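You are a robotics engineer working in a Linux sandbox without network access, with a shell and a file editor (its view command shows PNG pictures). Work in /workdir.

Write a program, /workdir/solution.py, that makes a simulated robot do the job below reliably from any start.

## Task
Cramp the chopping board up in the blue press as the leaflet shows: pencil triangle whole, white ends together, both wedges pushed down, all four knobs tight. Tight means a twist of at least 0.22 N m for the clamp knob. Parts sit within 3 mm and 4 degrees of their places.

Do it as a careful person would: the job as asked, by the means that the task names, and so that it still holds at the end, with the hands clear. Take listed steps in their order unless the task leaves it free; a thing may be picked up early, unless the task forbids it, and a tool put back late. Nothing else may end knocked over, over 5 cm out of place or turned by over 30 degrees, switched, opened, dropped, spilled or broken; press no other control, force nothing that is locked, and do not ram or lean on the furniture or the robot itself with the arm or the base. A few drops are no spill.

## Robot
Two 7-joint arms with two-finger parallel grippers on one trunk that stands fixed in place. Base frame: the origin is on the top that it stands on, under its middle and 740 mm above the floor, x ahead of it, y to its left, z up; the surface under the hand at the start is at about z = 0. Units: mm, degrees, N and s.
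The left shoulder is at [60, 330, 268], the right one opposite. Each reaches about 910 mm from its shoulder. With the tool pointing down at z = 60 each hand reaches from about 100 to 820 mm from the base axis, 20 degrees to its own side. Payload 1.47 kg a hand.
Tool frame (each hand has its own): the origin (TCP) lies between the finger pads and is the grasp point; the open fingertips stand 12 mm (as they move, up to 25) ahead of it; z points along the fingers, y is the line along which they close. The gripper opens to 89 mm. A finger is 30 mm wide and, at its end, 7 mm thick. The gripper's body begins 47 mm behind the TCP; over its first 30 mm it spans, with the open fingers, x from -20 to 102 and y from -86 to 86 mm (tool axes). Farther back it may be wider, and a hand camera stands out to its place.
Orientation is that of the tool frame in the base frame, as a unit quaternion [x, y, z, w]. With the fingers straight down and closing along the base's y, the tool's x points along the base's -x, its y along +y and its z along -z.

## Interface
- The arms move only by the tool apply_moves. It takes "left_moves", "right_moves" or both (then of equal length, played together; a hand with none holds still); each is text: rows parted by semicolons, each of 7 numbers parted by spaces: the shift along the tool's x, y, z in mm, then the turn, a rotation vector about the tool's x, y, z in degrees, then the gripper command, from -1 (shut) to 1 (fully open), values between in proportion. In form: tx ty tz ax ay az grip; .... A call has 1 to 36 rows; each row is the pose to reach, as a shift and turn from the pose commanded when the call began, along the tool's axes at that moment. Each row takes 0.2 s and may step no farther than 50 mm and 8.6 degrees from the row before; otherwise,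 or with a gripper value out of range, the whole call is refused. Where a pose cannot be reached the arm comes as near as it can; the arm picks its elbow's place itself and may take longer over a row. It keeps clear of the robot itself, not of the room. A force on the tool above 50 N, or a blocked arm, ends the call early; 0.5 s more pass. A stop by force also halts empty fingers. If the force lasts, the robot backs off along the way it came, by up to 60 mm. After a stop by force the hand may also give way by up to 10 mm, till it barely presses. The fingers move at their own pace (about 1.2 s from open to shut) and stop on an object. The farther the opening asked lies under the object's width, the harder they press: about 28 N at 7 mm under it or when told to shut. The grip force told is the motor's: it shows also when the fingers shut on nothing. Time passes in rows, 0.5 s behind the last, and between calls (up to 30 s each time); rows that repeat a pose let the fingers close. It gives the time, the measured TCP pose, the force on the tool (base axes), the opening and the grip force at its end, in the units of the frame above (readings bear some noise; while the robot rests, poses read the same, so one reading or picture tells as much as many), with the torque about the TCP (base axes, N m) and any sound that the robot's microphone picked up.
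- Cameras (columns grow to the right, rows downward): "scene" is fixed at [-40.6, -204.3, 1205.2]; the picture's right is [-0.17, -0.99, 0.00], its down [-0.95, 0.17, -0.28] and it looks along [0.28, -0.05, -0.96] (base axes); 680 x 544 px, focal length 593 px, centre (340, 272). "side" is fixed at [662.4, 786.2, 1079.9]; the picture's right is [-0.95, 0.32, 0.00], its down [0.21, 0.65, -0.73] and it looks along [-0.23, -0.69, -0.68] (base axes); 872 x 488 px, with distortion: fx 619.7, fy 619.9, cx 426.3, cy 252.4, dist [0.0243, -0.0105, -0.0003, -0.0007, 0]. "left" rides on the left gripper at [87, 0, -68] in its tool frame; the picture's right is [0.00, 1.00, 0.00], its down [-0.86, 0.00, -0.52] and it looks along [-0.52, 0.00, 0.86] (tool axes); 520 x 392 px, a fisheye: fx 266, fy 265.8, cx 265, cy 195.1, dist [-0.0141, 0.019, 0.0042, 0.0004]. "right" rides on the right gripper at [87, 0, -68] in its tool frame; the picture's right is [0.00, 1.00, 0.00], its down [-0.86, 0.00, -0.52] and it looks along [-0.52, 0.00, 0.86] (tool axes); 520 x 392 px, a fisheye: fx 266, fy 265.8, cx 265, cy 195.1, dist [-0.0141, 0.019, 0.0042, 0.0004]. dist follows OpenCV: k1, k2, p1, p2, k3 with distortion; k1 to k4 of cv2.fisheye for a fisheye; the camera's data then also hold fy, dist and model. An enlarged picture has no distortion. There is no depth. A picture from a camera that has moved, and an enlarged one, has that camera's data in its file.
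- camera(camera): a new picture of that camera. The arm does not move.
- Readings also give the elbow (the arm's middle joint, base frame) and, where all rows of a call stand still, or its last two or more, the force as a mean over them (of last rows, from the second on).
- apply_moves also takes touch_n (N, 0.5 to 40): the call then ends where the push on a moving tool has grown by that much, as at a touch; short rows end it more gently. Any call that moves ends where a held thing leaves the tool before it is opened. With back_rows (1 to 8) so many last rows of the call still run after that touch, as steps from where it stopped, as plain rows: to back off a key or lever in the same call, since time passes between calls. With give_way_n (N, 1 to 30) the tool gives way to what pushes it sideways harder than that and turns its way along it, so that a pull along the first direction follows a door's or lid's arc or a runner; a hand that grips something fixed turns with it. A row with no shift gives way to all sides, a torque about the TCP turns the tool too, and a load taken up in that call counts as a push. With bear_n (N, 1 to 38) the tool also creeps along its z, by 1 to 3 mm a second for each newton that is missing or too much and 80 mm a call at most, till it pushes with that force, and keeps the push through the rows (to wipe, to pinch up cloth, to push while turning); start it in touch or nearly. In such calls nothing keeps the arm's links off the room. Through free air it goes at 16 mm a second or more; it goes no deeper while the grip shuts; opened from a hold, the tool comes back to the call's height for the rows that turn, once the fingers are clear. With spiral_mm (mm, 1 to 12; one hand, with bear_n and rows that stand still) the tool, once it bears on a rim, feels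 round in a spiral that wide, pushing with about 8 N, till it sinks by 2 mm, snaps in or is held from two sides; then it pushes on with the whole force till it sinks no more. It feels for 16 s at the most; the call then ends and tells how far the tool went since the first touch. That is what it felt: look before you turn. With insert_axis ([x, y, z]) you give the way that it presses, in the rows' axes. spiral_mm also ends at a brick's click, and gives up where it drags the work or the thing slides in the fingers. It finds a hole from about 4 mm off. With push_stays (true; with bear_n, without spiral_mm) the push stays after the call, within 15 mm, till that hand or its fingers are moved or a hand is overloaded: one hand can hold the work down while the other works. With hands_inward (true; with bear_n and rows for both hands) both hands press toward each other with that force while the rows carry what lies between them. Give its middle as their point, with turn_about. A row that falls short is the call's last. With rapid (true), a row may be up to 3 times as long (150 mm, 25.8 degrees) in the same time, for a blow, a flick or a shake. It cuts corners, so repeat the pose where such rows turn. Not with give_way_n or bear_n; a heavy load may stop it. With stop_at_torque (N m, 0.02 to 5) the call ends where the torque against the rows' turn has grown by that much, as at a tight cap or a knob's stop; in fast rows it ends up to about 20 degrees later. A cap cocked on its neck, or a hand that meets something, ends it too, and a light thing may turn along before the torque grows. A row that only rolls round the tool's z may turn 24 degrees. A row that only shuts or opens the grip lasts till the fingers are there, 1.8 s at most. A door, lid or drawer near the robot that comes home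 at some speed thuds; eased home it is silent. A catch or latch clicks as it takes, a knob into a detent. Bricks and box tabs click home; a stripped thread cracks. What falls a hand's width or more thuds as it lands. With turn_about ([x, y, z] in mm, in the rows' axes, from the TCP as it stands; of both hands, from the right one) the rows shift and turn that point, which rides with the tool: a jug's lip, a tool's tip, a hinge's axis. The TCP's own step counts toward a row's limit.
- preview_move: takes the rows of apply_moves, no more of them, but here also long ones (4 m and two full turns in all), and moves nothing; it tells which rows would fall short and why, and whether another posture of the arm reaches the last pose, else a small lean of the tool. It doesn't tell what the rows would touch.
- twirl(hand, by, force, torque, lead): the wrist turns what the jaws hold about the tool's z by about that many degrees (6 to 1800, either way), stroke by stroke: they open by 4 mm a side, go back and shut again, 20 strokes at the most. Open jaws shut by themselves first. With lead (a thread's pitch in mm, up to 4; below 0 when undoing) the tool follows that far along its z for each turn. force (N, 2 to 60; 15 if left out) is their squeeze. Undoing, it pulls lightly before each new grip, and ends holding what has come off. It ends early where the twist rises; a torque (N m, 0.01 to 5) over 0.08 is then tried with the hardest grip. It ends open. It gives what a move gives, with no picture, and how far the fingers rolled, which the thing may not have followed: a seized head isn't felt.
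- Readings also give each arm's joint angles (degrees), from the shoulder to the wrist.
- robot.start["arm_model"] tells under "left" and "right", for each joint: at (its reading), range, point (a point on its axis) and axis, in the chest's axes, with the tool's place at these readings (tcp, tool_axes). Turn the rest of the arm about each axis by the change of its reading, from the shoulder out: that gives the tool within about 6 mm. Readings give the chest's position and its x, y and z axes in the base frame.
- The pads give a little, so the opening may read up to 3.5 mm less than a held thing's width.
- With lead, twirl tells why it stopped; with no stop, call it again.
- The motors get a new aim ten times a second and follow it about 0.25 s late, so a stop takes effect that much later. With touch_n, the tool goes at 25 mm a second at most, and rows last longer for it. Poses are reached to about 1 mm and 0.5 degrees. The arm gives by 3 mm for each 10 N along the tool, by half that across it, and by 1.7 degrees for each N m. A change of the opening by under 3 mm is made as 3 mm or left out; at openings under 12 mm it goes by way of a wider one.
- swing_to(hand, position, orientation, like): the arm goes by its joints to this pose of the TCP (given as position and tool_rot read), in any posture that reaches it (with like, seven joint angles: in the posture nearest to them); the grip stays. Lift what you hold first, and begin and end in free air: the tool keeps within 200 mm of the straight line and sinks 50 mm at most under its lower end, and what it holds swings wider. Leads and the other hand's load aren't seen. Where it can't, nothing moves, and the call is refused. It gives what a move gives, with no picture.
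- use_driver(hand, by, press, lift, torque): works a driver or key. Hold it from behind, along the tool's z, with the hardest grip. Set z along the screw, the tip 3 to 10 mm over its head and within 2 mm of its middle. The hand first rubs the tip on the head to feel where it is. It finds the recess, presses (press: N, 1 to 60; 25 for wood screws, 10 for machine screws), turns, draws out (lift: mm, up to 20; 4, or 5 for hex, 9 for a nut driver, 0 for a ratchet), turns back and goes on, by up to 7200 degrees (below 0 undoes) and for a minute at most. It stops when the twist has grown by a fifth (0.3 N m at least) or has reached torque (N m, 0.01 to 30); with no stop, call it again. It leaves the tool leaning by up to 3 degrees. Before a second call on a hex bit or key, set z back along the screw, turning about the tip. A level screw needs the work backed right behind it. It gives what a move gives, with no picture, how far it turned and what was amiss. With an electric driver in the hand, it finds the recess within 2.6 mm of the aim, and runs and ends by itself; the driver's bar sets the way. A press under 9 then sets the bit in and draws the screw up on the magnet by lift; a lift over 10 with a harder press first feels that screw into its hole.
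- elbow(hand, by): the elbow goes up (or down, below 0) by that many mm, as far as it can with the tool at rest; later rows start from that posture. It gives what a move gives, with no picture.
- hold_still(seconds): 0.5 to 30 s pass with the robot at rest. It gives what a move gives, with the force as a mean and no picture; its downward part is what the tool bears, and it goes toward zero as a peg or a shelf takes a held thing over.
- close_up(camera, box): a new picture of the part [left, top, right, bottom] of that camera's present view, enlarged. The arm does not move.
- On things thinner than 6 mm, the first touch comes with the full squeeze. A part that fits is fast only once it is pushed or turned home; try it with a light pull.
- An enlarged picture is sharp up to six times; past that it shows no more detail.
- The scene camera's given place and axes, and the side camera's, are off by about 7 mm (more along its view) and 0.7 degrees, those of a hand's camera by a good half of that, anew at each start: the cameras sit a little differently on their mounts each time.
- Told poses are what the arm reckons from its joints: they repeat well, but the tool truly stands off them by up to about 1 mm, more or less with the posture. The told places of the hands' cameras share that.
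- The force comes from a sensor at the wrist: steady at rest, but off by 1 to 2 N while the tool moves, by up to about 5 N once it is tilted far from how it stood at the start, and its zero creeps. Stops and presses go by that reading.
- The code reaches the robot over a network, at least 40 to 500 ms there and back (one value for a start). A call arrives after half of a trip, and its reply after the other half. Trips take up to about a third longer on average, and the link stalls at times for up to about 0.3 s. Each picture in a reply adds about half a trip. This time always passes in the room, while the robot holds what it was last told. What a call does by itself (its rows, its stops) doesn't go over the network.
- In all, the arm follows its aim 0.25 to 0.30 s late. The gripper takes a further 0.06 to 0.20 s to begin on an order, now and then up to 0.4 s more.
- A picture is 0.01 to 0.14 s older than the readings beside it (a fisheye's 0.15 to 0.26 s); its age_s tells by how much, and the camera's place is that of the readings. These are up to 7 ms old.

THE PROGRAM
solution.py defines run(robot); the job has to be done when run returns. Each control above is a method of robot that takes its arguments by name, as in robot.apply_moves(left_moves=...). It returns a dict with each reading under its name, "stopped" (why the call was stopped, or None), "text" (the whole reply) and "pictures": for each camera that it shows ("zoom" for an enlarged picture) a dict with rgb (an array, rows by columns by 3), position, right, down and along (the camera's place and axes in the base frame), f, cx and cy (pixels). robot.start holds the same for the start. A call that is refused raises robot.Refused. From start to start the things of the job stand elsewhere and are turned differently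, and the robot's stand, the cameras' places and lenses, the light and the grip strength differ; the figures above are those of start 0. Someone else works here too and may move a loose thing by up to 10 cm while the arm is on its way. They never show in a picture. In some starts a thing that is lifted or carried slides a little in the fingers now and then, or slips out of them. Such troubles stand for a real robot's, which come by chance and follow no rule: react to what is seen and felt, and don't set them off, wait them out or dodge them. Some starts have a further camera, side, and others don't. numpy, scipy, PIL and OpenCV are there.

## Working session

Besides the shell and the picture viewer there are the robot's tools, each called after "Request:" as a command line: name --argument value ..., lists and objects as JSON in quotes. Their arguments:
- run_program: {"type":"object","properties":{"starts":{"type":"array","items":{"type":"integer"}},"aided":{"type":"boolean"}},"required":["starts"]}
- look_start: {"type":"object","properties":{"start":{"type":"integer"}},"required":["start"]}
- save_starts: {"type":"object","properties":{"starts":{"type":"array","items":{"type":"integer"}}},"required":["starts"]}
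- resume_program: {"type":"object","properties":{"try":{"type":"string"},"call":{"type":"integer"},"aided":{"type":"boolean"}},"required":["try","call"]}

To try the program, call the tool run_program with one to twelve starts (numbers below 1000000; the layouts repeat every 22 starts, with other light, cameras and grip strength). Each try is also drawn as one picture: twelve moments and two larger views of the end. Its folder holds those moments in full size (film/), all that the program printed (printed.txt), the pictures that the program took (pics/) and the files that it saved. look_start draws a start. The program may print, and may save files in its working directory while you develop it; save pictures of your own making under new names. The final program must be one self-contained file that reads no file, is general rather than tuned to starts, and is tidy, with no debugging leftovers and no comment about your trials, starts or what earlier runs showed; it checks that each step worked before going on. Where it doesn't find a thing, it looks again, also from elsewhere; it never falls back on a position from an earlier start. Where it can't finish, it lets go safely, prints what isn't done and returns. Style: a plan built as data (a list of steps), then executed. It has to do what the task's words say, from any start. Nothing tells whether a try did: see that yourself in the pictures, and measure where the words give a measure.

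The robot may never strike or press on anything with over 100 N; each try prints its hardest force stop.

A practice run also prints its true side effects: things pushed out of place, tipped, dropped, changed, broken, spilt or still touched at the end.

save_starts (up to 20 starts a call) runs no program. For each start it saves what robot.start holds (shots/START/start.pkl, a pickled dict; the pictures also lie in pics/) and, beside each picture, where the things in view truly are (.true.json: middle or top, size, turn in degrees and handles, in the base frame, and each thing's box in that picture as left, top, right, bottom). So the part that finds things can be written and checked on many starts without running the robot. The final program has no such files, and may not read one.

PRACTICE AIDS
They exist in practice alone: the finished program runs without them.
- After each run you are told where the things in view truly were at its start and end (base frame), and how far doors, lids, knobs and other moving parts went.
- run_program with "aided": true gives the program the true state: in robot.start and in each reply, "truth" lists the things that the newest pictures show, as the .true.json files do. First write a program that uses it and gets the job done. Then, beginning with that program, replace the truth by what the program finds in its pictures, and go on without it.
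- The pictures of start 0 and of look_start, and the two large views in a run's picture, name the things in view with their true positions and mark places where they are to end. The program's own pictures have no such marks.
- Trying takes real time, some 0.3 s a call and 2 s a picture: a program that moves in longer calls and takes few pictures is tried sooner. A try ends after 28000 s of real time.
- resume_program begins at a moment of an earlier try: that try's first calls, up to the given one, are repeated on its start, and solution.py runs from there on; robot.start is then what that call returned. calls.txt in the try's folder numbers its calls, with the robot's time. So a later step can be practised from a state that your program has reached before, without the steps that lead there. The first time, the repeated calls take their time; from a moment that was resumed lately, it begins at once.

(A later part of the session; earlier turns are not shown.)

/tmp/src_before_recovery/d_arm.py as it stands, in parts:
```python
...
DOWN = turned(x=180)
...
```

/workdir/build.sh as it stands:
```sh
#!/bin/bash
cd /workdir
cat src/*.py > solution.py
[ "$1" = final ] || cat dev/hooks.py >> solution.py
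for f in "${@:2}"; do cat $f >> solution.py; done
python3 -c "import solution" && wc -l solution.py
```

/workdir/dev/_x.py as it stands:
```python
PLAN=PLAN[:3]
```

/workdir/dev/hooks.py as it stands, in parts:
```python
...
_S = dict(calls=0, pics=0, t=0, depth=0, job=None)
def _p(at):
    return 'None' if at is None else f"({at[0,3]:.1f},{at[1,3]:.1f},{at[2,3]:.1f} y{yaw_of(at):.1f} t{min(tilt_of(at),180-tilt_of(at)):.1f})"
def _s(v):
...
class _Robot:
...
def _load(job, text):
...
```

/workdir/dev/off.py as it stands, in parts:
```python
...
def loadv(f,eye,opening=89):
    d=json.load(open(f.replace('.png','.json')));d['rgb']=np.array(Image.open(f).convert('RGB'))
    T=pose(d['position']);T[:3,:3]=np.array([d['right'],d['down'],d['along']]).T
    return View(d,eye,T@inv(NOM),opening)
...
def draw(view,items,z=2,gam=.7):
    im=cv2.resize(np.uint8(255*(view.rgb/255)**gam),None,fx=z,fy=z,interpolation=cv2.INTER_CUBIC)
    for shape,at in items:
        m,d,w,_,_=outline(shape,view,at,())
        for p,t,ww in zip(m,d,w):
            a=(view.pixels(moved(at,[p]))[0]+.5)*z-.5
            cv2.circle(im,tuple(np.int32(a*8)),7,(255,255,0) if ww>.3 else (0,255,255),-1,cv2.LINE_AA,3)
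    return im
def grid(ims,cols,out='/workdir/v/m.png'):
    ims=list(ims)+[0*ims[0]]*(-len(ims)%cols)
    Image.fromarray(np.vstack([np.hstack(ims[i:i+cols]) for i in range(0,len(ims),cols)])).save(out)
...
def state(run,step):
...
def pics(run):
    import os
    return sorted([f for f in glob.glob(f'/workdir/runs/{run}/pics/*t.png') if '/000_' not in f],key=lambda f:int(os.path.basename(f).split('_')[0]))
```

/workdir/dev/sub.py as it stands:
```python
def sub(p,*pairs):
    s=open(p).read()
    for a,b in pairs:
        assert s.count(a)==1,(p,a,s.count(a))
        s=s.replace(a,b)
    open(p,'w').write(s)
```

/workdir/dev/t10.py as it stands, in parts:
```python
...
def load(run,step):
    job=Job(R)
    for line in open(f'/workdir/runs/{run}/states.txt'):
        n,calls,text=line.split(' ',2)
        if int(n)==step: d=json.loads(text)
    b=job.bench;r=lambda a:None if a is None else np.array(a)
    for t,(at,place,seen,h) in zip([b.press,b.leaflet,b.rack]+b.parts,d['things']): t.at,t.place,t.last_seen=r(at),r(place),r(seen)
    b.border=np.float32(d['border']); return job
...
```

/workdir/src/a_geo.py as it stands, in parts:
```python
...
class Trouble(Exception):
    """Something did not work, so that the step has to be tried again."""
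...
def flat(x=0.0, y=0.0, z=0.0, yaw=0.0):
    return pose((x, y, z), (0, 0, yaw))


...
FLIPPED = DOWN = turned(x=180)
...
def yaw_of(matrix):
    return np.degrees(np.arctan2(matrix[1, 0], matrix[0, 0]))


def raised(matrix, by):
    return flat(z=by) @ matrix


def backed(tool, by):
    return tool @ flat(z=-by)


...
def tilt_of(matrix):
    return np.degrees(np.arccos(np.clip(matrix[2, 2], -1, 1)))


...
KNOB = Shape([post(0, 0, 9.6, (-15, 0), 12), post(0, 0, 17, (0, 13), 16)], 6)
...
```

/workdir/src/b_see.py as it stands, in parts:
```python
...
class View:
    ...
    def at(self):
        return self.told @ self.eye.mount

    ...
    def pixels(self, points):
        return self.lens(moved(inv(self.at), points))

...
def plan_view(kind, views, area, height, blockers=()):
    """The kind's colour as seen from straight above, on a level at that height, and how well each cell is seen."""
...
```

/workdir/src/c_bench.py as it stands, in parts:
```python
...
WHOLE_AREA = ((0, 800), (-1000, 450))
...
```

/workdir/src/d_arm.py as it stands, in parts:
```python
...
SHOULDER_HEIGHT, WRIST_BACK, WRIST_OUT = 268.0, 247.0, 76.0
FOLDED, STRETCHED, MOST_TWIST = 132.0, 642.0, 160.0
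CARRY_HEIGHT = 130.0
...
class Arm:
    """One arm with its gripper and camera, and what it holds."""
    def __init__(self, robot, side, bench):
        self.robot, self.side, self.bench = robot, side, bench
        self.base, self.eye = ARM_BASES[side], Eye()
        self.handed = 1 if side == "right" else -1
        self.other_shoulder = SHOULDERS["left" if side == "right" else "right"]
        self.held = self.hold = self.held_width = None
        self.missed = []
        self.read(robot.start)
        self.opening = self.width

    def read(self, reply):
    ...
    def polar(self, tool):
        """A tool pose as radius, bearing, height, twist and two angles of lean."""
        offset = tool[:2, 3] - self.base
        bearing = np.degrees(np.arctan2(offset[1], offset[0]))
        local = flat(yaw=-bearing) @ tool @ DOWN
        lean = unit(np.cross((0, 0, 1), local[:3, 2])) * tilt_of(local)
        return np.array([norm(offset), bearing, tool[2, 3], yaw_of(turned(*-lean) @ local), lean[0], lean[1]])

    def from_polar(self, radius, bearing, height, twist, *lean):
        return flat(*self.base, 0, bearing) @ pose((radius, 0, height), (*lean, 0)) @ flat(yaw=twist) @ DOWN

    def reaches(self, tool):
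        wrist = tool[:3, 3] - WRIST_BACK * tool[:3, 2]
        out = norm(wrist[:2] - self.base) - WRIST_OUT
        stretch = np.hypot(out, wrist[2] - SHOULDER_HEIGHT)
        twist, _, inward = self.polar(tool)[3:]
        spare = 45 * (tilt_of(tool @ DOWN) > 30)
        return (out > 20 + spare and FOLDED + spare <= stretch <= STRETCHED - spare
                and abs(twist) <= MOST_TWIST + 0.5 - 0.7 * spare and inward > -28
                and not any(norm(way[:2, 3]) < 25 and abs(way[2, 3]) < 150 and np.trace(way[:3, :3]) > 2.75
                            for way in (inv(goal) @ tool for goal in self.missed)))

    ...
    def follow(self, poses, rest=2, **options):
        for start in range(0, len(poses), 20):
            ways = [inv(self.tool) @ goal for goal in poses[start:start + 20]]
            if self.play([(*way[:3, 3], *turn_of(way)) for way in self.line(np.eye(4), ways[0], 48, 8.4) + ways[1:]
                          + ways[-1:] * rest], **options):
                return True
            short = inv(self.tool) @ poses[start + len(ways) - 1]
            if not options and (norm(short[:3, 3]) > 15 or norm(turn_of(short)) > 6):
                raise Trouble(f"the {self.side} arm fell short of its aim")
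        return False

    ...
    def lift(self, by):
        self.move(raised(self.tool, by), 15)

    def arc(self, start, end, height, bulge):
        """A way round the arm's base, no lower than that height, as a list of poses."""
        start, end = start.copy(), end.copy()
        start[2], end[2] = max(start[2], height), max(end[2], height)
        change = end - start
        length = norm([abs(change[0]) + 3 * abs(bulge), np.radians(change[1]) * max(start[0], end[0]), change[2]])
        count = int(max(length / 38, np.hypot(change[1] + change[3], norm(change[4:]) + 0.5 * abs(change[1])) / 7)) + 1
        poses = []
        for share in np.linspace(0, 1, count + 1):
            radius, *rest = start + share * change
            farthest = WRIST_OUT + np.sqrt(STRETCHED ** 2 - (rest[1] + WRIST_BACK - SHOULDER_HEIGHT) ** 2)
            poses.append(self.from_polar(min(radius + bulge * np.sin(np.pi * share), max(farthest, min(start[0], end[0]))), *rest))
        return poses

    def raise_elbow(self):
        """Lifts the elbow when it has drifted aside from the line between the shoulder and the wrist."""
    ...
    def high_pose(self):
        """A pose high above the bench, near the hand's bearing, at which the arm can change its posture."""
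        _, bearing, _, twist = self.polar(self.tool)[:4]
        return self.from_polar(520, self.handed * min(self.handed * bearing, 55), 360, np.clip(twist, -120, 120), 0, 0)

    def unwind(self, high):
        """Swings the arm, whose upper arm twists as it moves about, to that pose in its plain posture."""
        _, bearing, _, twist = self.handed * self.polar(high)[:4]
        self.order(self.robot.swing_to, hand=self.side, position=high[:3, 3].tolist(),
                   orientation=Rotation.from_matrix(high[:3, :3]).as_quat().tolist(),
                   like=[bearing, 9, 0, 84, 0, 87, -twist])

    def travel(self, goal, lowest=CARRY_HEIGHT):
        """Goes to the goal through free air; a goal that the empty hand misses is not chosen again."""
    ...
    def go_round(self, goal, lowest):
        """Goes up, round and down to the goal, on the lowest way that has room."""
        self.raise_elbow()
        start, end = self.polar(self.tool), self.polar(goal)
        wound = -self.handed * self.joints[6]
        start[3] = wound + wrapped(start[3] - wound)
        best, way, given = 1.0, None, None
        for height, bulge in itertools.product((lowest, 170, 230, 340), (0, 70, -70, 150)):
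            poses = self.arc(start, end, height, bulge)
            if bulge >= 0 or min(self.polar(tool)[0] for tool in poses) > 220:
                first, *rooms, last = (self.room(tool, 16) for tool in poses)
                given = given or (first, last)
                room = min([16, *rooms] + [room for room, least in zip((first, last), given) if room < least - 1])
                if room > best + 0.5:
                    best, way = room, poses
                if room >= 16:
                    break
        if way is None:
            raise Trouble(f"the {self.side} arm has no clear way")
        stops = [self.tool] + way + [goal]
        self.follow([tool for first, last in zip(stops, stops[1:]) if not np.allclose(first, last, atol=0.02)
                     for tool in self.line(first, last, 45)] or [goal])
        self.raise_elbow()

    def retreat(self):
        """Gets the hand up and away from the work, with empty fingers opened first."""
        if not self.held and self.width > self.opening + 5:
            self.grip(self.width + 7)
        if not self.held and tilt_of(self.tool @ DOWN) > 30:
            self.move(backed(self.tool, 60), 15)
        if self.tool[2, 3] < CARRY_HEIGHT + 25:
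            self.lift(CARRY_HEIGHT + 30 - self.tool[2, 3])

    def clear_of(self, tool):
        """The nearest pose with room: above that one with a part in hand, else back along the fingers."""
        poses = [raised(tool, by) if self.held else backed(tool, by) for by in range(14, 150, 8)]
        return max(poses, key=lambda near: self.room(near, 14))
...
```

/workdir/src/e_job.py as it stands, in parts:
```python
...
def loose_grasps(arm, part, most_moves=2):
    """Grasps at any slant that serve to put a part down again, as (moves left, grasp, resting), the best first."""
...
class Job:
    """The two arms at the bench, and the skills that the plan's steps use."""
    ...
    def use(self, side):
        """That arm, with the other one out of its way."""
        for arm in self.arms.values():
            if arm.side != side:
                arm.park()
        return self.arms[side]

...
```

```bash
cd /workdir; python3 - <<'E'
import pickle,glob
f=glob.glob('/workdir/shots/*/start.pkl')[0]
s=pickle.load(open(f,'rb'))
for j in s['arm_model']['right']['joints'] if 'joints' in s['arm_model']['right'] else s['arm_model']['right'].items(): print(j)
E
cat dev/t_plan.py | head -80
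```

```text
('at', [-54.87, -22.92, 16.17, 113.29, 6.23, 88.8, 139.93])
('range', [[-175.0, 175.0], [-116.0, 118.0], [-175.0, 175.0], [-3.0, 181.0], [-175.0, 175.0], [-95.0, 178.0], [-175.0, 175.0]])
('point', [[60.0, -330.0, 0.0], [60.0, -330.0, 0.0], [-5.7, -236.7, 269.9], [33.0, -266.3, 289.5], [301.8, -481.1, 359.5], [301.8, -481.1, 359.5], [360.0, -530.0, 262.5]])
('axis', [[0.0, 0.0, 1.0], [0.8178, 0.5755, 0.0], [-0.2241, 0.3185, 0.9211], [0.6378, 0.7625, -0.1085], [0.7654, -0.6432, -0.0207], [0.6433, 0.7656, 0.0001], [0.0002, -0.0001, -1.0]])
('slides', [False, False, False, False, False, False, False])
('tcp', [360.0, -530.0, 112.7])
('tool_axes', [[-1.0, -0.0005, -0.0002], [-0.0005, 1.0, -0.0001], [0.0002, -0.0001, -1.0]])
import sys,json,time,pickle,numpy as np
src=''.join(open(f'/workdir/src/{f}.py').read() for f in 'a_geo b_see b_see2 c_bench d_arm e_job'.split())
exec(src)
T=json.load(open('/workdir/truth.json'))
class R:
    Refused=KeyError
    start=pickle.load(open('/workdir/shots/0/start.pkl','rb'))
def play(self,rows,**o):
    r=rows[-1]; self.tool=self.tool@pose(r[:3],r[3:]); self.stopped=''
    self.width=max(self.opening,getattr(self,'stop',0)); self.joints[6]=-self.handed*self.polar(self.tool)[3]
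    return False
Arm.play=play; Arm.raise_elbow=lambda s:None; Arm.look=lambda s:None; Arm.check_hold=lambda s:None
Arm.bear=lambda s,*a,**k:False
Bench.refresh=lambda s,v:None
_pick=pick_up
def pick_up(arm,part,grasp):
    arm.stop=grasp.width; _pick(arm,part,grasp)
_let=Arm.let_go
def let_go(s,m): s.stop=0; _let(s,m)
Arm.let_go=let_go
def search(s,part): part.at=getattr(part,'dragged',None) if getattr(part,'dragged',None) is not None else part.last_seen
Job.search=search
log=[]
for n in ('rearrange','loosen'):
    def w(f,n):
        def g(s,p,*a): log.append(f'{n}:{p.name}({p.at[0,3]:.0f},{p.at[1,3]:.0f})'); return f(s,p,*a)
        return g
    setattr(Job,n,w(getattr(Job,n),n))
def build(s):
    job=Job(R); b=job.bench
    ends={'0':(265,-270)}
    true=json.load(open(f'/workdir/dev/press.json'))[str(s)]
    b.press.at=flat(*true); b.leaflet.at=b.press.at@flat(270,10); b.rack.at=b.press.at@flat(178,290)
    for t in T[str(s)]:
        kind={'marked stave':'stave','green packing strip':'strip','clamping bar':'bar','red wedge':'wedge','clamp knob':'knob'}.get(t['name'])
        if not kind: continue
        p=next(p for p in b.parts if p.kind==kind and p.at is None and (kind!='stave' or p.shape.size[1]==t['size'][0]))
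        p.at=flat(*t['centre'],t['yaw']+(90 if kind in ('stave','strip') else 0))
    b.mark_border(); return job
def trial(s,seed,reach):
    rng=np.random.default_rng(seed); job=build(s); b=job.bench; log.clear()
    for step in PLAN:
        d=step.details; n=step.skill.__name__
        if n=='lay': name,g=d['name'],dict(depth=d['depth'])
        elif n=='wedge': name,g='wedge',{}
        elif n=='bar': name,g='bar',dict(pitch=d['pitch'])
        elif n=='start_knob': name,g='knob',{}
        else: continue
        part=job.choose(name,**g)
        for _ in range(30 if reach else 0):
            a=rng.uniform(0,7); at=flat(*(rng.uniform(30,reach)*np.array([np.cos(a),np.sin(a)])))@part.at@flat(yaw=rng.uniform(-15,15))
            if clearance(moved(at,part.shape.points),b.things(part),5)>=5 and moved(at,part.shape.corners)[:,0].min()>40:
                part.at=at; break
        place={'lay':lambda:flat(0,d['y'],40),'wedge':lambda:flat(d['x'],-134,51,-90),'bar':lambda:flat(d['x'],0,61,-90),'start_knob':lambda:flat(d['x'],d['y'],87)}[n]()
        def act():
            job.fetch(name,**g); arm=job.arm
            if n=='start_knob':
                tw,lim=job.on_stud(d['x'],d['y'],STUD_TOP); arm.travel(raised(tw(lim),25))
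            else: arm.travel(arm.carrying(b.press.at@flat(z=70 if n=='lay' else 45)@place))
            arm.held=None; arm.stop=0; job.done(part,place)
        for k in range(5):
            try:
                if k: job.recover()
                act(); break
            except Trouble as t: log.append(f'!{t}[{name} {None if part.at is None else part.at[:2,3].round()}]')
        else: log.append('FAILED'); break
    print(s,seed,log,flush=True)
if __name__=='__main__':
    reach=float(sys.argv[1])
    for s in eval(sys.argv[2]): trial(s,s+int(sys.argv[3]),reach)
```

```bash
cd /workdir && python3 - <<'E'
line=[l for l in open('runs/032_start2/states.txt') if l.startswith('22 ')][0].split(' ',2)[2].strip()
open('dev/_x.py','w').write(f'''
_STATE={line!r}
def run(robot):
    _S['t0']=_time.time()
    robot=_Robot(robot); job=Job(robot); _load(job,_STATE)
    b=job.bench; knob=[p for p in b.parts if p.kind=='knob' and p.place is None][0]
    arm=job.use('right')
    o=Arm.order
    def order(s,control,**d):
        def c(**k):
            r=control(**k)
            if _S.get('v'): print('TEXT',r['text'][:700].replace('\\n',' | '))
            return r
        o(s,c,**d)
    Arm.order=order
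    knob.at=flat(377.1,25.3,13,45)@FLIPPED
    ways=loose_grasps(arm,knob)
    for m,g,r in ways[:8]: print(m,_s(g),_p(r),arm.polar(g.tool))
    g=min((w for w in ways),key=lambda w:norm(w[1].tool[:3,3]-(373,40.5,27.3))+abs(yaw_of(w[1].tool)+75))
    print(_s(g[1]))
    tool=raised(g[1].tool,60)
    arm.travel(arm.high_pose())
    arm.travel(tool)
    print(arm.joints)
    hold=inv(g[1].tool)@g[1].at
    goal=raised(flat(375,75,0,-45)@g[2]@inv(hold),70)
    print('from',arm.polar(tool),'to',arm.polar(goal))
    _S['v']=1
    try: arm.travel(goal)
    except Trouble as t: print(t, arm.joints, arm.polar(arm.tool))
    print('\\n'*3000)
''')
E
./build.sh dev dev/_x.py
```

```text
2087 solution.py
```

Request:
run_program --starts '[2]'

```text
start 2: the program ran to its end; ended at 29 s after 8 calls; force stops 0; side effects: none; picture: runs/033_start2/film.png
truly, at the start (base frame, mm): marked stave middle [315.0, -595.0, 10.0], turned -90.0 degrees; marked stave middle [326.0, -42.0, 10.0], turned 92.0 degrees; marked stave middle [264.0, -533.0, 10.0], turned -85.0 degrees; marked stave middle [241.0, 125.0, 10.0], turned -85.0 degrees; marked stave middle [191.0, -663.0, 10.0], turned -92.0 degrees; marked stave middle [258.0, 47.0, 10.0], turned -90.0 degrees; green packing strip middle [504.0, -157.0, 9.0], turned -161.0 degrees; clamping bar middle [279.0, 205.0, 11.0], turned 0.0 degrees; red wedge middle [291.0, 266.0, 30.0], turned -51.0 degrees; green packing strip middle [462.0, -398.0, 9.0], turned -12.0 degrees; clamping bar middle [442.0, -737.0, 11.0], turned 2.0 degrees; red wedge middle [442.0, 122.0, 30.0], turned -115.0 degrees; clamp knob middle [530.0, -462.0, 15.0], turned 19.0 degrees; clamp knob middle [575.0, -628.0, 15.0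], turned 135.0 degrees; clamp knob middle [329.0, -846.0, 15.0], turned -99.0 degrees; clamp knob middle [557.0, 181.0, 15.0], turned 73.0 degrees
truly, at the end (base frame, mm): marked stave middle [315.0, -595.0, 10.0], turned -90.0 degrees; marked stave middle [326.0, -42.0, 10.0], turned 92.0 degrees; marked stave middle [264.0, -533.0, 10.0], turned -85.0 degrees; marked stave middle [241.0, 125.0, 10.0], turned -85.0 degrees; marked stave middle [191.0, -663.0, 10.0], turned -92.0 degrees; marked stave middle [258.0, 47.0, 10.0], turned -90.0 degrees; green packing strip middle [504.0, -157.0, 9.0], turned -161.0 degrees; clamping bar middle [279.0, 205.0, 11.0], turned 0.0 degrees; red wedge middle [291.0, 266.0, 30.0], turned -51.0 degrees; green packing strip middle [462.0, -398.0, 9.0], turned -12.0 degrees; clamping bar middle [442.0, -737.0, 11.0], turned 2.0 degrees; red wedge middle [442.0, 122.0, 30.0], turned -115.0 degrees; clamp knob middle [530.0, -462.0, 15.0], turned 19.0 degrees; clamp knob middle [575.0, -628.0, 15.0], turned 135.0 degrees; clamp knob middle [329.0, -846.0, 15.0], turned -99.0 degrees; clamp knob middle [557.0, 181.0, 15.0], turned 73.0 degrees
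```

```bash
cd /workdir && grep -v '^$' runs/033_start2/printed.txt | cut -c1-800
```

```text
    elbow {'hand': 'left', 'by': 250} [-96.9, -11.4, -7.1, 107.4, -1.4, 83.7, 1.3]
#4   travel(left (-48.7,735.7,360.0 y105.0 t0.0)) -> None err[ 0.4 -0.4  0. ] q[-97. -11.  -7. 107.  -1.  84.   1.]
1 G[0.6 (373.0,40.5,27.3 y-75.0 t55.0) o54] (0.0,0.0,17.0 y0.0 t90.0) [ 485.    49.8   27.3 -124.8  -45.2   31.4]
2 G[4.1 (377.1,25.3,28.3 y-45.0 t0.0) o54] (0.0,0.0,13.0 y0.0 t0.0) [476.2  48.3  28.3 -93.3   0.    0. ]
2 G[4.1 (377.1,25.3,28.3 y135.0 t0.0) o54] (0.0,0.0,13.0 y0.0 t0.0) [476.2  48.3  28.3  86.7  -0.   -0. ]
G[0.6 (373.0,40.5,27.3 y-75.0 t55.0) o54]
#5   travel(right (227.2,-822.4,360.0 y180.0 t0.0)) -> None err[0.1 0.2 0.3] q[-68.   9.  -4.  84.   1.  87. 108.]
#7   travel(right (373.0,40.5,87.3 y-75.0 t55.0)) -> None err[0.6 0.4 0.1] q[ 43.  53.  35.  78. -51. 111. 161.]
[ 42.6  53.3  35.3  77.9 -51.1 111.  161.1]
from [ 485.    49.8   87.3 -124.8  -45.2   31.4] to [515.   53.7 102.7  81.3 -34.6   5.3]
TEXT time: 29.0 | left_position: [-48.3, 735.1, 360.1] | left_tool_rot: [0.608, 0.794, 0.002, -0.002] | left_force: [-0.2, 0.2, 0.2] | left_moment: [-0.03, -0.03, 0.01] | left_gripper_width: 88.8 | left_grasp_force: 0.0 | left_joint angles: [-96.8, -11.5, -7.2, 107.4, -1.5, 83.7, 1.4] | left_elbow: [54.0, 322.0, 566.0] | right_position: [438.3, 131.8, 129.8] | right_tool_rot: [0.891, -0.183, 0.221, 0.352] | right_force: [-0.3, 0.7, -0.4] | right_moment: [-0.13, -0.05, -0.01] | right_gripper_width: 88.8 | right_grasp_force: 0.1 | right_joint angles: [59.5, 75.0, 30.5, 24.2, -63.3, 121.0, 86.9] | right_elbow: [187.1, -62.9, 300.0] | right hand out of reach, approached as far as the arm can: row 9 (row 9: the arm is stretched; short
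the right arm fell short of its aim [ 59.5  75.   30.5  24.2 -63.3 121.   86.9] [597.   50.7 129.8 -73.9 -42.5  24.7]
```

```bash
cd /workdir && python3 - <<'E'
exec(open('dev/sub.py').read())
sub('src/d_arm.py',('''    def reaches(self, tool):
        wrist = tool[:3, 3] - WRIST_BACK * tool[:3, 2]
        out = norm(wrist[:2] - self.base) - WRIST_OUT
        stretch = np.hypot(out, wrist[2] - SHOULDER_HEIGHT)
        twist, _, inward = self.polar(tool)[3:]
        spare = 45 * (tilt_of(tool @ DOWN) > 30)
        return (out > 20 + spare and FOLDED + spare <= stretch <= STRETCHED - spare
                and abs(twist) <= MOST_TWIST + 0.5 - 0.7 * spare and inward > -28
''','''    def slack(self, tool):
        """How far the wrist is from being too near and from being too far; a leaning hand needs more of both."""
        wrist = backed(tool, WRIST_BACK)[:3, 3]
        out = norm(wrist[:2] - self.base) - WRIST_OUT
        stretch = np.hypot(out, wrist[2] - SHOULDER_HEIGHT)
        return np.array([min(out - 20, stretch - FOLDED), STRETCHED - stretch]) - 45 * (tilt_of(tool @ DOWN) > 30)

    def reaches(self, tool):
        twist, _, inward = self.polar(tool)[3:]
        return (self.slack(tool).min() >= 0 and inward > -28
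                and abs(twist) <= MOST_TWIST + 0.5 - 32 * (tilt_of(tool @ DOWN) > 30)
'''),('''            radius, *rest = start + share * change
            farthest = WRIST_OUT + np.sqrt(STRETCHED ** 2 - (rest[1] + WRIST_BACK - SHOULDER_HEIGHT) ** 2)
            poses.append(self.from_polar(min(radius + bulge * np.sin(np.pi * share), max(farthest, min(start[0], end[0]))), *rest))
''','''            radius, *rest = start + share * change
            radius += bulge * np.sin(np.pi * share)
            while self.slack(self.from_polar(radius, *rest))[1] < 0 and radius > min(start[0], end[0]):
                radius = max(radius - 8, min(start[0], end[0]))
            poses.append(self.from_polar(radius, *rest))
'''),('''            if bulge >= 0 or min(self.polar(tool)[0] for tool in poses) > 220:
''','''            if bulge >= 0 or min(self.slack(tool)[0] for tool in poses) > 48:
'''),('''        self.missed = []
''','''        self.missed, self.astray = [], False
'''),('''                raise Trouble(f"the {self.side} arm fell short of its aim")
''','''                self.astray = True
                raise Trouble(f"the {self.side} arm fell short of its aim")
'''),('''            self.lift(CARRY_HEIGHT + 30 - self.tool[2, 3])
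''','''            self.lift(CARRY_HEIGHT + 30 - self.tool[2, 3])
        if self.astray:
            self.go_round(self.high_pose(), CARRY_HEIGHT)
            self.astray = False
'''),('''                   like=[bearing, 9, 0, 84, 0, 87, -twist])
''','''                   like=[bearing, 9, 0, 84, 0, 87, -twist])
        self.astray = False
'''))
E
n=$(grep -n '!!SPILL knob' runs/032_start6/printed.txt | tail -1 | cut -d: -f1); sed -n "$n,+45p" runs/032_start6/printed.txt | cut -c1-200; grep -n "def ramp" -A6 src/a_geo.py; sed -n 210,270p src/a_geo.py
```

```text
!!SPILL knob (529.5,-527.3,108.8 y9.5 t0.2) press (214.6,-257.3,108.8 y9.4 t0.2)
!!TROUBLE the knob was spilt
#959 t2144 >> recover()
#960 t2146 ===== 18 start a knob on its stud {'x': 75.0, 'y': -172.0} real2166
#960 t2146 >> fetch(knob)
#960 t2146 >> search(knobNone)
#960 t2146 >> search_near(knobNone [ 529.5 -527.3  108.8])
#961   travel(right (556.0,-527.3,226.3 y0.0 t20.0)) -> None err[-0.   0.1  0.2] q[-21.   1.  -3. 123.  13.  39. -33.]
#962   look(right) ->  pic163
#963   travel(right (428.5,-453.7,226.3 y0.0 t20.0)) -> None err[-0.1  0.8 -0.2] q[-22. -29.   1. 150.  12.  40. -29.]
#964   look(right) ->  pic164
#965   travel(right (428.5,-600.9,226.3 y0.0 t20.0)) -> None err[-0.7 -0.6 -0.4] q[-25. -12. -15. 135.  14.  42. -50.]
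#966   look(right) ->  pic165
#966   find_fallen(knobNone [] [[338.11,720.91],[-718.72,-335.92]]) -> [[0.74,(674.6,-436.5,16.0 y-85.6 t59.1)],[0.73,(674.6,-436.3,16.4 y-74.8 t58.0)],[0.73,(674.6,-436.3,15.9 y-83.9 t58.9)],[0.72,(6
     TRUTH [([675.0, -436.0, 15.0], 156.0, 60), ([303.0, -641.0, 18.0], -169.0, 90)]
#967   travel(right (658.6,-362.9,241.3 y0.0 t20.0)) -> None err[0.3 1.2 0.5] q[ -6.  11.   3. 108.   1.  42.  -4.]
#968   look(right) ->  pic166
#969   travel(right (531.1,-436.5,91.3 y0.0 t20.0)) -> None err[ 0.2 -1.  -0.7] q[-13.   7.   1. 142.  19.  12. -30.]
#970   look(right) ->  pic167
#971   travel(right (658.6,-510.1,161.3 y0.0 t20.0)) -> None err[-0.3  0.2  0.6] q[-16.  22.  -3. 107.  13.  33. -28.]
#972   look(right) ->  pic168
#972   find_fallen(knobNone [] [[623.23,726.03],[-487.87,-385.07]]) -> [[0.76,(674.4,-436.2,16.0 y-16.9 t58.9)],[0.75,(674.5,-436.2,16.0 y-20.2 t58.6)],[0.74,(674.4,-435.9,15.6 y33.8 t59.1)],[0.74,(67
     TRUTH [([675.0, -436.0, 15.0], 156.0, 60), ([303.0, -641.0, 18.0], -169.0, 90)]
#972   search_near(knobNone [ 529.5 -527.3  108.8]) -> True 
#972 t2164 >> rearrange(knob(674.4,-436.2,16.0 y-16.9 t58.9) {})
#973   travel(right (618.5,-419.2,206.3 y-16.9 t20.0)) -> None err[ 0.2 -0.  -0. ] q[ -0.   7.  -8. 119.  -4.  34.  11.]
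#974   look(right) ->  pic169
#974   locate(right knob(674.4,-436.2,16.0 y-16.9 t58.9) -16.92) -> True knob(674.8,-436.4,16.0 y-16.5 t58.9)
#974 t2170 >> loosen(knob(674.8,-436.4,16.0 y-16.5 t58.9))
#974 t2170 >> drag(right knob(674.8,-436.4,16.0 y-16.5 t58.9) [-14.2 -48.    0. ])
!!TROUBLE the knob is out of reach
#974 t2170 >> recover()
#975   grip(right 95.40) -> None | (618.9,-419.2,206.4 y-16.7 t20.2) f[-0.3  1.5  0.6] m[-17   0  -6] w88.4
#975 t2171 ===== 18 start a knob on its stud {'x': 75.0, 'y': -172.0} real2194
#975 t2171 >> fetch(knob)
#975 t2171 >> rearrange(knob(674.8,-436.4,16.0 y-16.5 t58.9) {})
#976   travel(right (618.7,-419.9,206.3 y-16.5 t20.0)) -> None err[0.2 0.7 0.1] q[ -0.   7.  -8. 119.  -4.  34.  11.]
#977   look(right) ->  pic170
#977   locate(right knob(674.8,-436.4,16.0 y-16.5 t58.9) -16.46) -> True knob(674.7,-436.5,16.0 y-15.5 t58.9)
#977 t2173 >> loosen(knob(674.7,-436.5,16.0 y-15.5 t58.9))
#977 t2173 >> drag(right knob(674.7,-436.5,16.0 y-15.5 t58.9) [-13.4 -48.2   0. ])
!!TROUBLE the knob is out of reach
#977 t2173 >> recover()
#978   grip(right 95.40) -> None | (618.9,-419.2,206.4 y-16.7 t20.2) f[-0.3  1.3  0.7] m[-15   0  -5] w88.4
#978 t2174 ===== 18 start a knob on its stud {'x': 75.0, 'y': -172.0} real2197
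#978 t2174 >> fetch(knob)
90:def ramp(value, low, high):
91-    return np.clip((value - low) / (high - low), 0, 1)
92-
93-
94-def block(x, y, z, top_x=None, top_y=None):
95-    """The two end faces of a box, or of a tapered one."""
96-    def face(xs, ys, height):
KNOB = Shape([post(0, 0, 9.6, (-15, 0), 12), post(0, 0, 17, (0, 13), 16)], 6)
STAVES = [Shape([centred(220, width, 20)]) for width in STAVE_WIDTHS]

ARM_BASES = {"left": np.array([60.0, 330.0]), "right": np.array([60.0, -330.0])}
COLUMNS = [Thing("column", "robot", Shape([post(0, 0, radius, (0, height), 12)], 200), flat(x, y))
           for (x, y), radius, height in [(ARM_BASES["left"], 68, 340), (ARM_BASES["right"], 68, 340),
                                          ((0, 0), 70, 340)]]
SHOULDERS = {side: Thing("shoulder", "robot", Shape([post(0, 0, 120, (170, 600), 12)], 200), flat(*base))
             for side, base in ARM_BASES.items()}


def fingertip(opening):
    """How far the fingertips stand ahead of the tool's origin."""
    return float(np.interp(opening, (0, 10, 18, 28, 35, 45, 55, 70, 89),
                           (24.5, 25.1, 25.4, 25.2, 24.7, 23.7, 22, 18.8, 12.5)))


Gripper = namedtuple("Gripper", "fingers points")
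GRIPPERS = {}
GRIPPER_BODY = Shape([block((-38, 38), (-53, 53), (-47, -130)), block((20, 106), (-40, 40), (-50, -92)),
                      block((-60, -30), (-35, 35), (-85, -130)), post(0, 0, 55, (-130, -270))], 22)

WRIST = Shape([post(0, 0, 95, (-175, -320))], 40)


def gripper(opening):
    """The hand's shape at this opening, in the tool's frame."""
    opening = round(opening)
    if opening not in GRIPPERS:
        tip, prisms = fingertip(opening), []
        for side in (-1, 1):
            def span(inner, outer):
                return side * (opening / 2 + inner), side * (opening / 2 + outer)
            prisms += [block((-15, 15), span(0, 7), (tip, tip - 5.5)),
                       block((-15, 15), span(0, 12.5), (tip - 5.5, tip - 36)),
                       block((-17, 17), span(0, 14), (tip - 36, tip - 64), top_y=span(-8, 42))]
        fingers = Shape(prisms, 8)
        GRIPPERS[opening] = Gripper(fingers, np.vstack([fingers.points, GRIPPER_BODY.points]))
    return GRIPPERS[opening]


def hand_points(tool, opening):
    """Points on the hand at that pose; where it leans far, on the wrist too."""
    points = gripper(opening).points
    return moved(tool, np.vstack([points, WRIST.points]) if tilt_of(tool @ DOWN) > 30 else points)


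def clearance(points, things, enough=30.0):
    """The least distance between the points and the things, up to what is enough."""
    low, high, least = points.min(0), points.max(0), enough
    for thing in things:
        corners = moved(thing.at, thing.shape.corners)
        near, far = corners.min(0) - least - 0.1, corners.max(0) + least + 0.1
        if least > 0 and ((high < near) | (low > far)).any():
            continue
        close = points[((points > np.minimum(near, corners.min(0))) & (points < np.maximum(far, corners.max(0)))).all(1)]
        if len(close):
            least = min(least, thing.distance(close).min())
    return least
```

```bash
cd /workdir && python3 - <<'E'
exec(open('/workdir/dev/off.py').read())
b,E=state('032_start6',18);P=pics('032_start6');print(b.leaflet.at[:3,3],yaw_of(b.leaflet.at))
grid([draw(loadv(P[k-1],E['right']),[],1) for k in (163,166,167,168)],2)
E
n=$(grep -n '!!SPILL knob' runs/032_start6/printed.txt | head -1 | cut -d: -f1); sed -n "$n,+45p" runs/032_start6/printed.txt | cut -c1-200 | grep -vE 'travel|look\(|lose\('
```

```text
[ 581.65 -217.83    0.  ] 6.06058877458496
!!SPILL knob (480.1,-521.6,109.5 y17.4 t0.2) press (165.1,-251.5,109.5 y17.3 t0.2)
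!!TROUBLE the knob was spilt
#859 t1912 >> recover()
#860 t1913 ===== 16 start a knob on its stud {'x': 75.0, 'y': 172.0} real1961
#860 t1913 >> fetch(knob)
#860 t1913 >> search(knobNone)
#860 t1913 >> search_near(knobNone [ 480.1 -521.6  109.5])
#866   find_fallen(knobNone [] [[288.66,671.46],[-712.98,-330.17]]) -> [[0.88,(471.3,-634.3,13.0 y12.7 t0.0)],[0.87,(471.3,-634.3,13.0 y-151.0 t0.0)],[0.87,(471.3,-634.3,13.0 y-35.0 t0.0)],[0.87,(471.
     TRUTH [([471.0, -633.0, 15.0], -113.0, 180), ([537.0, -560.0, 15.0], 173.0, 62)]
#872   find_fallen(knobNone [] [[419.93,522.73],[-685.69,-582.88]]) -> [[0.65,(470.8,-633.9,15.1 y-30.6 t1.1)],[0.64,(470.8,-633.7,15.1 y-96.2 t0.8)],[0.64,(470.8,-633.8,15.1 y128.6 t0.9)],[0.64,(470.
     TRUTH [([471.0, -633.0, 15.0], -113.0, 180), ([537.0, -560.0, 15.0], 173.0, 62)]
#872   search_near(knobNone [ 480.1 -521.6  109.5]) -> True 
#872 t1932 >> rearrange(knob(470.8,-633.9,15.1 y-30.6 t1.1) {})
#872 t1932 >> spare_place(right knob(470.8,-633.9,15.1 y-30.6 t1.1) (-2.8,0.0,17.9 y0.0 t53.9) (0.0,0.0,17.0 y0.0 t90.0) 1 {})
#872   spare_place(right knob(470.8,-633.9,15.1 y-30.6 t1.1) (-2.8,0.0,17.9 y0.0 t53.9) (0.0,0.0,17.0 y0.0 t90.0) 1 {}) -> (450.0,-675.0,17.0 y45.0 t90.0) 
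#874   locate(right knob(470.8,-633.9,15.1 y-30.6 t1.1) -30.58) -> True knob(470.8,-634.0,15.1 y-30.5 t1.1)
#874 t1941 >> spare_place(right knob(470.8,-634.0,15.1 y-30.5 t1.1) (-2.8,0.0,17.9 y0.0 t53.9) (0.0,0.0,17.0 y0.0 t90.0) 1 {})
#874   spare_place(right knob(470.8,-634.0,15.1 y-30.5 t1.1) (-2.8,0.0,17.9 y0.0 t53.9) (0.0,0.0,17.0 y0.0 t90.0) 1 {}) -> (450.0,-675.0,17.0 y45.0 t90.0) 
#874 t1941 >> pick_up(right knob(470.8,-634.0,15.1 y-30.5 t1.1) G[1.2 (474.7,-621.5,27.6 y-107.6 t55.0) o54])
#876   grip(right 54.00) -> None | (483.5,-591.1,49.9 y-107.4 t55.0) f[1.3 0.7 2.2] m[ 18  -4 -14] w53.6
#877   feel(right (474.7,-621.5,27.6 y-107.6 t55.0) 5 5) -> False | (474.8,-621.9,27.3 y-107.4 t55.0) f[1.2 0.9 2.3] m[ 18  -5 -13] w53.6
#878   grip(right 0) -> None | (475.1,-622.0,27.3 y-107.3 t55.0) f[1.6 0.9 2.8] m[ 17  -3 -15] w34.8
#879 t1955 >> set_down(right (450.0,-675.0,17.0 y45.0 t90.0))
#881   feel(right (441.2,-683.8,25.5 y-135.0 t36.1) 3 1.50) -> True | (441.4,-684.1,29.0 y-135.2 t36.0) f[-0.9  1.3 -0.3] m[-13 -12 -14] w34.8 part(135.0,-405.1,16.5 y-176.2 t89.8)
#882   grip(right 46.80) -> None | (440.5,-683.7,29.0 y-135.2 t36.0) f[-0.9  1.3 -0.5] m[-12 -11 -12] w46.4
#883 t1967 >> rearrange(knob(450.0,-675.0,17.0 y45.0 t90.0) {})
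#883 t1967 >> spare_place(right knob(450.0,-675.0,17.0 y45.0 t90.0) (-5.3,-0.0,19.5 y-180.0 t55.0) (0.0,0.0,15.0 y0.0 t0.0) 0 {})
```

View /workdir/v/m.png

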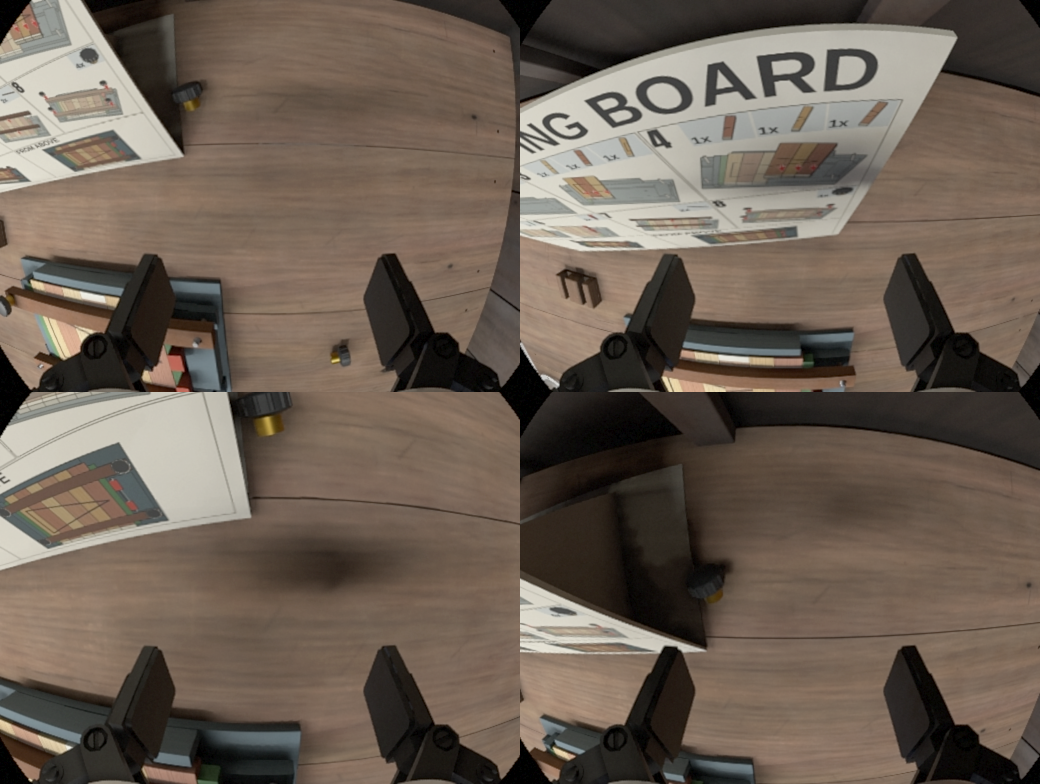

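```bash
cd /workdir && n=$(grep -n '!!SPILL knob' runs/032_start3/printed.txt | tail -1 | cut -d: -f1); sed -n "$n,+120p" runs/032_start3/printed.txt | cut -c1-220 | grep -vE 'travel|lose\(|elbow' | sed 's/look(\(.*\)) -> *//' | tr '\n' '~' | sed 's/~#[0-9]* *pic/ p/g' | tr '~' '\n' | head -50
```

```text
!!SPILL knob (402.3,-467.1,116.3 y83.9 t0.4) press (86.7,-198.0,116.3 y83.9 t0.4)
!!TROUBLE the knob was spilt
#934 t2096 >> recover()
#935 t2098 ===== 18 start a knob on its stud {'x': 75.0, 'y': -172.0} real2161
#935 t2098 >> fetch(knob)
#935 t2098 >> search(knobNone)
#935 t2098 >> search_near(knobNone [ 402.3 -467.1  116.3]) p160 p161 p162
#941   find_fallen(knobNone [] [[210.93,593.73],[-658.50,-275.70]]) -> [[0.15,(581.1,-461.7,60.2 y-95.4 t90.0)],[0.12,(575.5,-474.1,60.4 y84.9 t90.0)],[0.10,(420.2,-427.5,39.3 y-24.5 t79.2)],[0.10,(420.0,-427.6,39.3 y-26
     TRUTH [([418.0, -829.0, 15.0], -118.0, 0), ([390.0, -98.0, 88.0], 165.0, 0)]
#941   search_near(knobNone [ 402.3 -467.1  116.3]) -> False  p163 p164 p165 p166 p167 p168 p169 p170 p171
#966   find_fallen(knobNone [] [[0,800],[-1000,450]]) -> [[0.28,(283.8,408.8,15.3 y-132.1 t64.0)],[0.27,(283.7,408.9,15.3 y-131.8 t64.0)],[0.25,(281.2,414.0,9.6 y-67.6 t80.4)],[0.24,(281.3,414.0,9.6 y-68.3 t82.1)],[0.24,
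     TRUTH [([555.0, 153.0, 15.0], -13.0, 0), ([390.0, -98.0, 88.0], 165.0, 0)]
#966 t2159 >> search_near(knobNone [283.8 408.8  15.3]) p172 p173 p174
#978   find_fallen(knobNone [] [[92.38,475.18],[217.44,600.24]]) -> [[0.14,(317.3,493.6,15.3 y89.1 t64.0)],[0.13,(317.2,493.6,15.3 y89.0 t64.0)],[0.09,(308.7,492.0,16.7 y178.7 t71.2)],[0.08,(311.5,492.2,17.1 y-177.1 t71.
     TRUTH [([555.0, 153.0, 15.0], -13.0, 0), ([390.0, -98.0, 88.0], 165.0, 0)]
#978   search_near(knobNone [283.8 408.8  15.3]) -> False 
#978 t2192 >> search_near(knobNone [402.8 409.6  15.3]) p175 p176 p177
#986   find_fallen(knobNone [] [[211.37,594.17],[218.15,600.95]]) -> [[0.11,(401.9,494.1,15.3 y87.8 t64.0)],[0.10,(466.5,492.3,15.6 y89.8 t72.3)],[0.10,(397.7,494.1,15.3 y89.7 t64.0)],[0.10,(463.3,491.7,17.3 y28.7 t71.8)
     TRUTH [([555.0, 153.0, 15.0], -13.0, 0), ([390.0, -98.0, 88.0], 165.0, 0)]
#986   search_near(knobNone [402.8 409.6  15.3]) -> False 
!!TROUBLE the knob is not to be found
#986 t2207 >> recover()
#986 t2207 ===== 18 start a knob on its stud {'x': 75.0, 'y': -172.0} real2252
#986 t2207 >> fetch(knob)
#986 t2207 >> search(knobNone)
#986 t2207 >> search_near(knobNone [ 402.3 -467.1  116.3]) p178 p179 p180
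#995   find_fallen(knobNone [] [[210.93,593.73],[-658.50,-275.70]]) -> [[0.24,(576.7,-461.4,59.8 y-95.4 t90.0)],[0.06,(414.3,-443.5,51.2 y-91.9 t88.0)],[0.06,(423.0,-423.6,25.4 y-89.6 t79.5)],[0.04,(423.1,-423.8,24.3 y-8
     TRUTH [([418.0, -829.0, 15.0], -118.0, 0), ([390.0, -98.0, 88.0], 165.0, 0)]
#995   search_near(knobNone [ 402.3 -467.1  116.3]) -> False  p181 p182 p183 p184 p185 p186 p187 p188 p189
#1021   find_fallen(knobNone [] [[0,800],[-1000,450]]) -> [[0.25,(403.6,409.3,15.3 y-49.8 t64.0)],[0.24,(402.5,407.9,15.3 y-48.8 t64.0)],[0.23,(405.2,412.9,15.3 y-46.5 t64.0)],[0.23,(402.7,408.3,15.3 y-48.3 t64.0)],[0.19
     TRUTH [([555.0, 153.0, 15.0], -13.0, 0), ([390.0, -98.0, 88.0], 165.0, 0)]
#1021 t2279 >> search_near(knobNone [403.6 409.3  15.3]) p190 p191
```

```bash
cd /workdir && python3 - <<'E'
exec(open('/workdir/dev/off.py').read())
b,E=state('032_start3',18);P=pics('032_start3')
V=[loadv(P[k-1],E['left' if 'left' in P[k-1] else 'right']) for k in range(163,172)]
at=flat(182,-796,17)
grid([draw(v,[(KNOB,at)] if 0 else [],1) for v in V[3:9]],3)
print([v.pixels(np.array([182,-796,17.])).round() for v in V])
A=WHOLE_AREA
ims=[plan_view(k,V,A,15,[b.press,b.leaflet]) for k in ('knob','brass')]
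Image.fromarray(np.uint8(255*np.vstack([i[::-1,::-1] for i in ims]).clip(0,1))).resize((1160,1280)).save('v/n.png')
E
```

```text
[array([476., 382.]), array([511., 328.]), array([544., 333.]), array([516., 381.]), array([242., 263.]), array([213., 343.]), array([330., 371.]), array([357., 299.]), array([435., 355.])]
```

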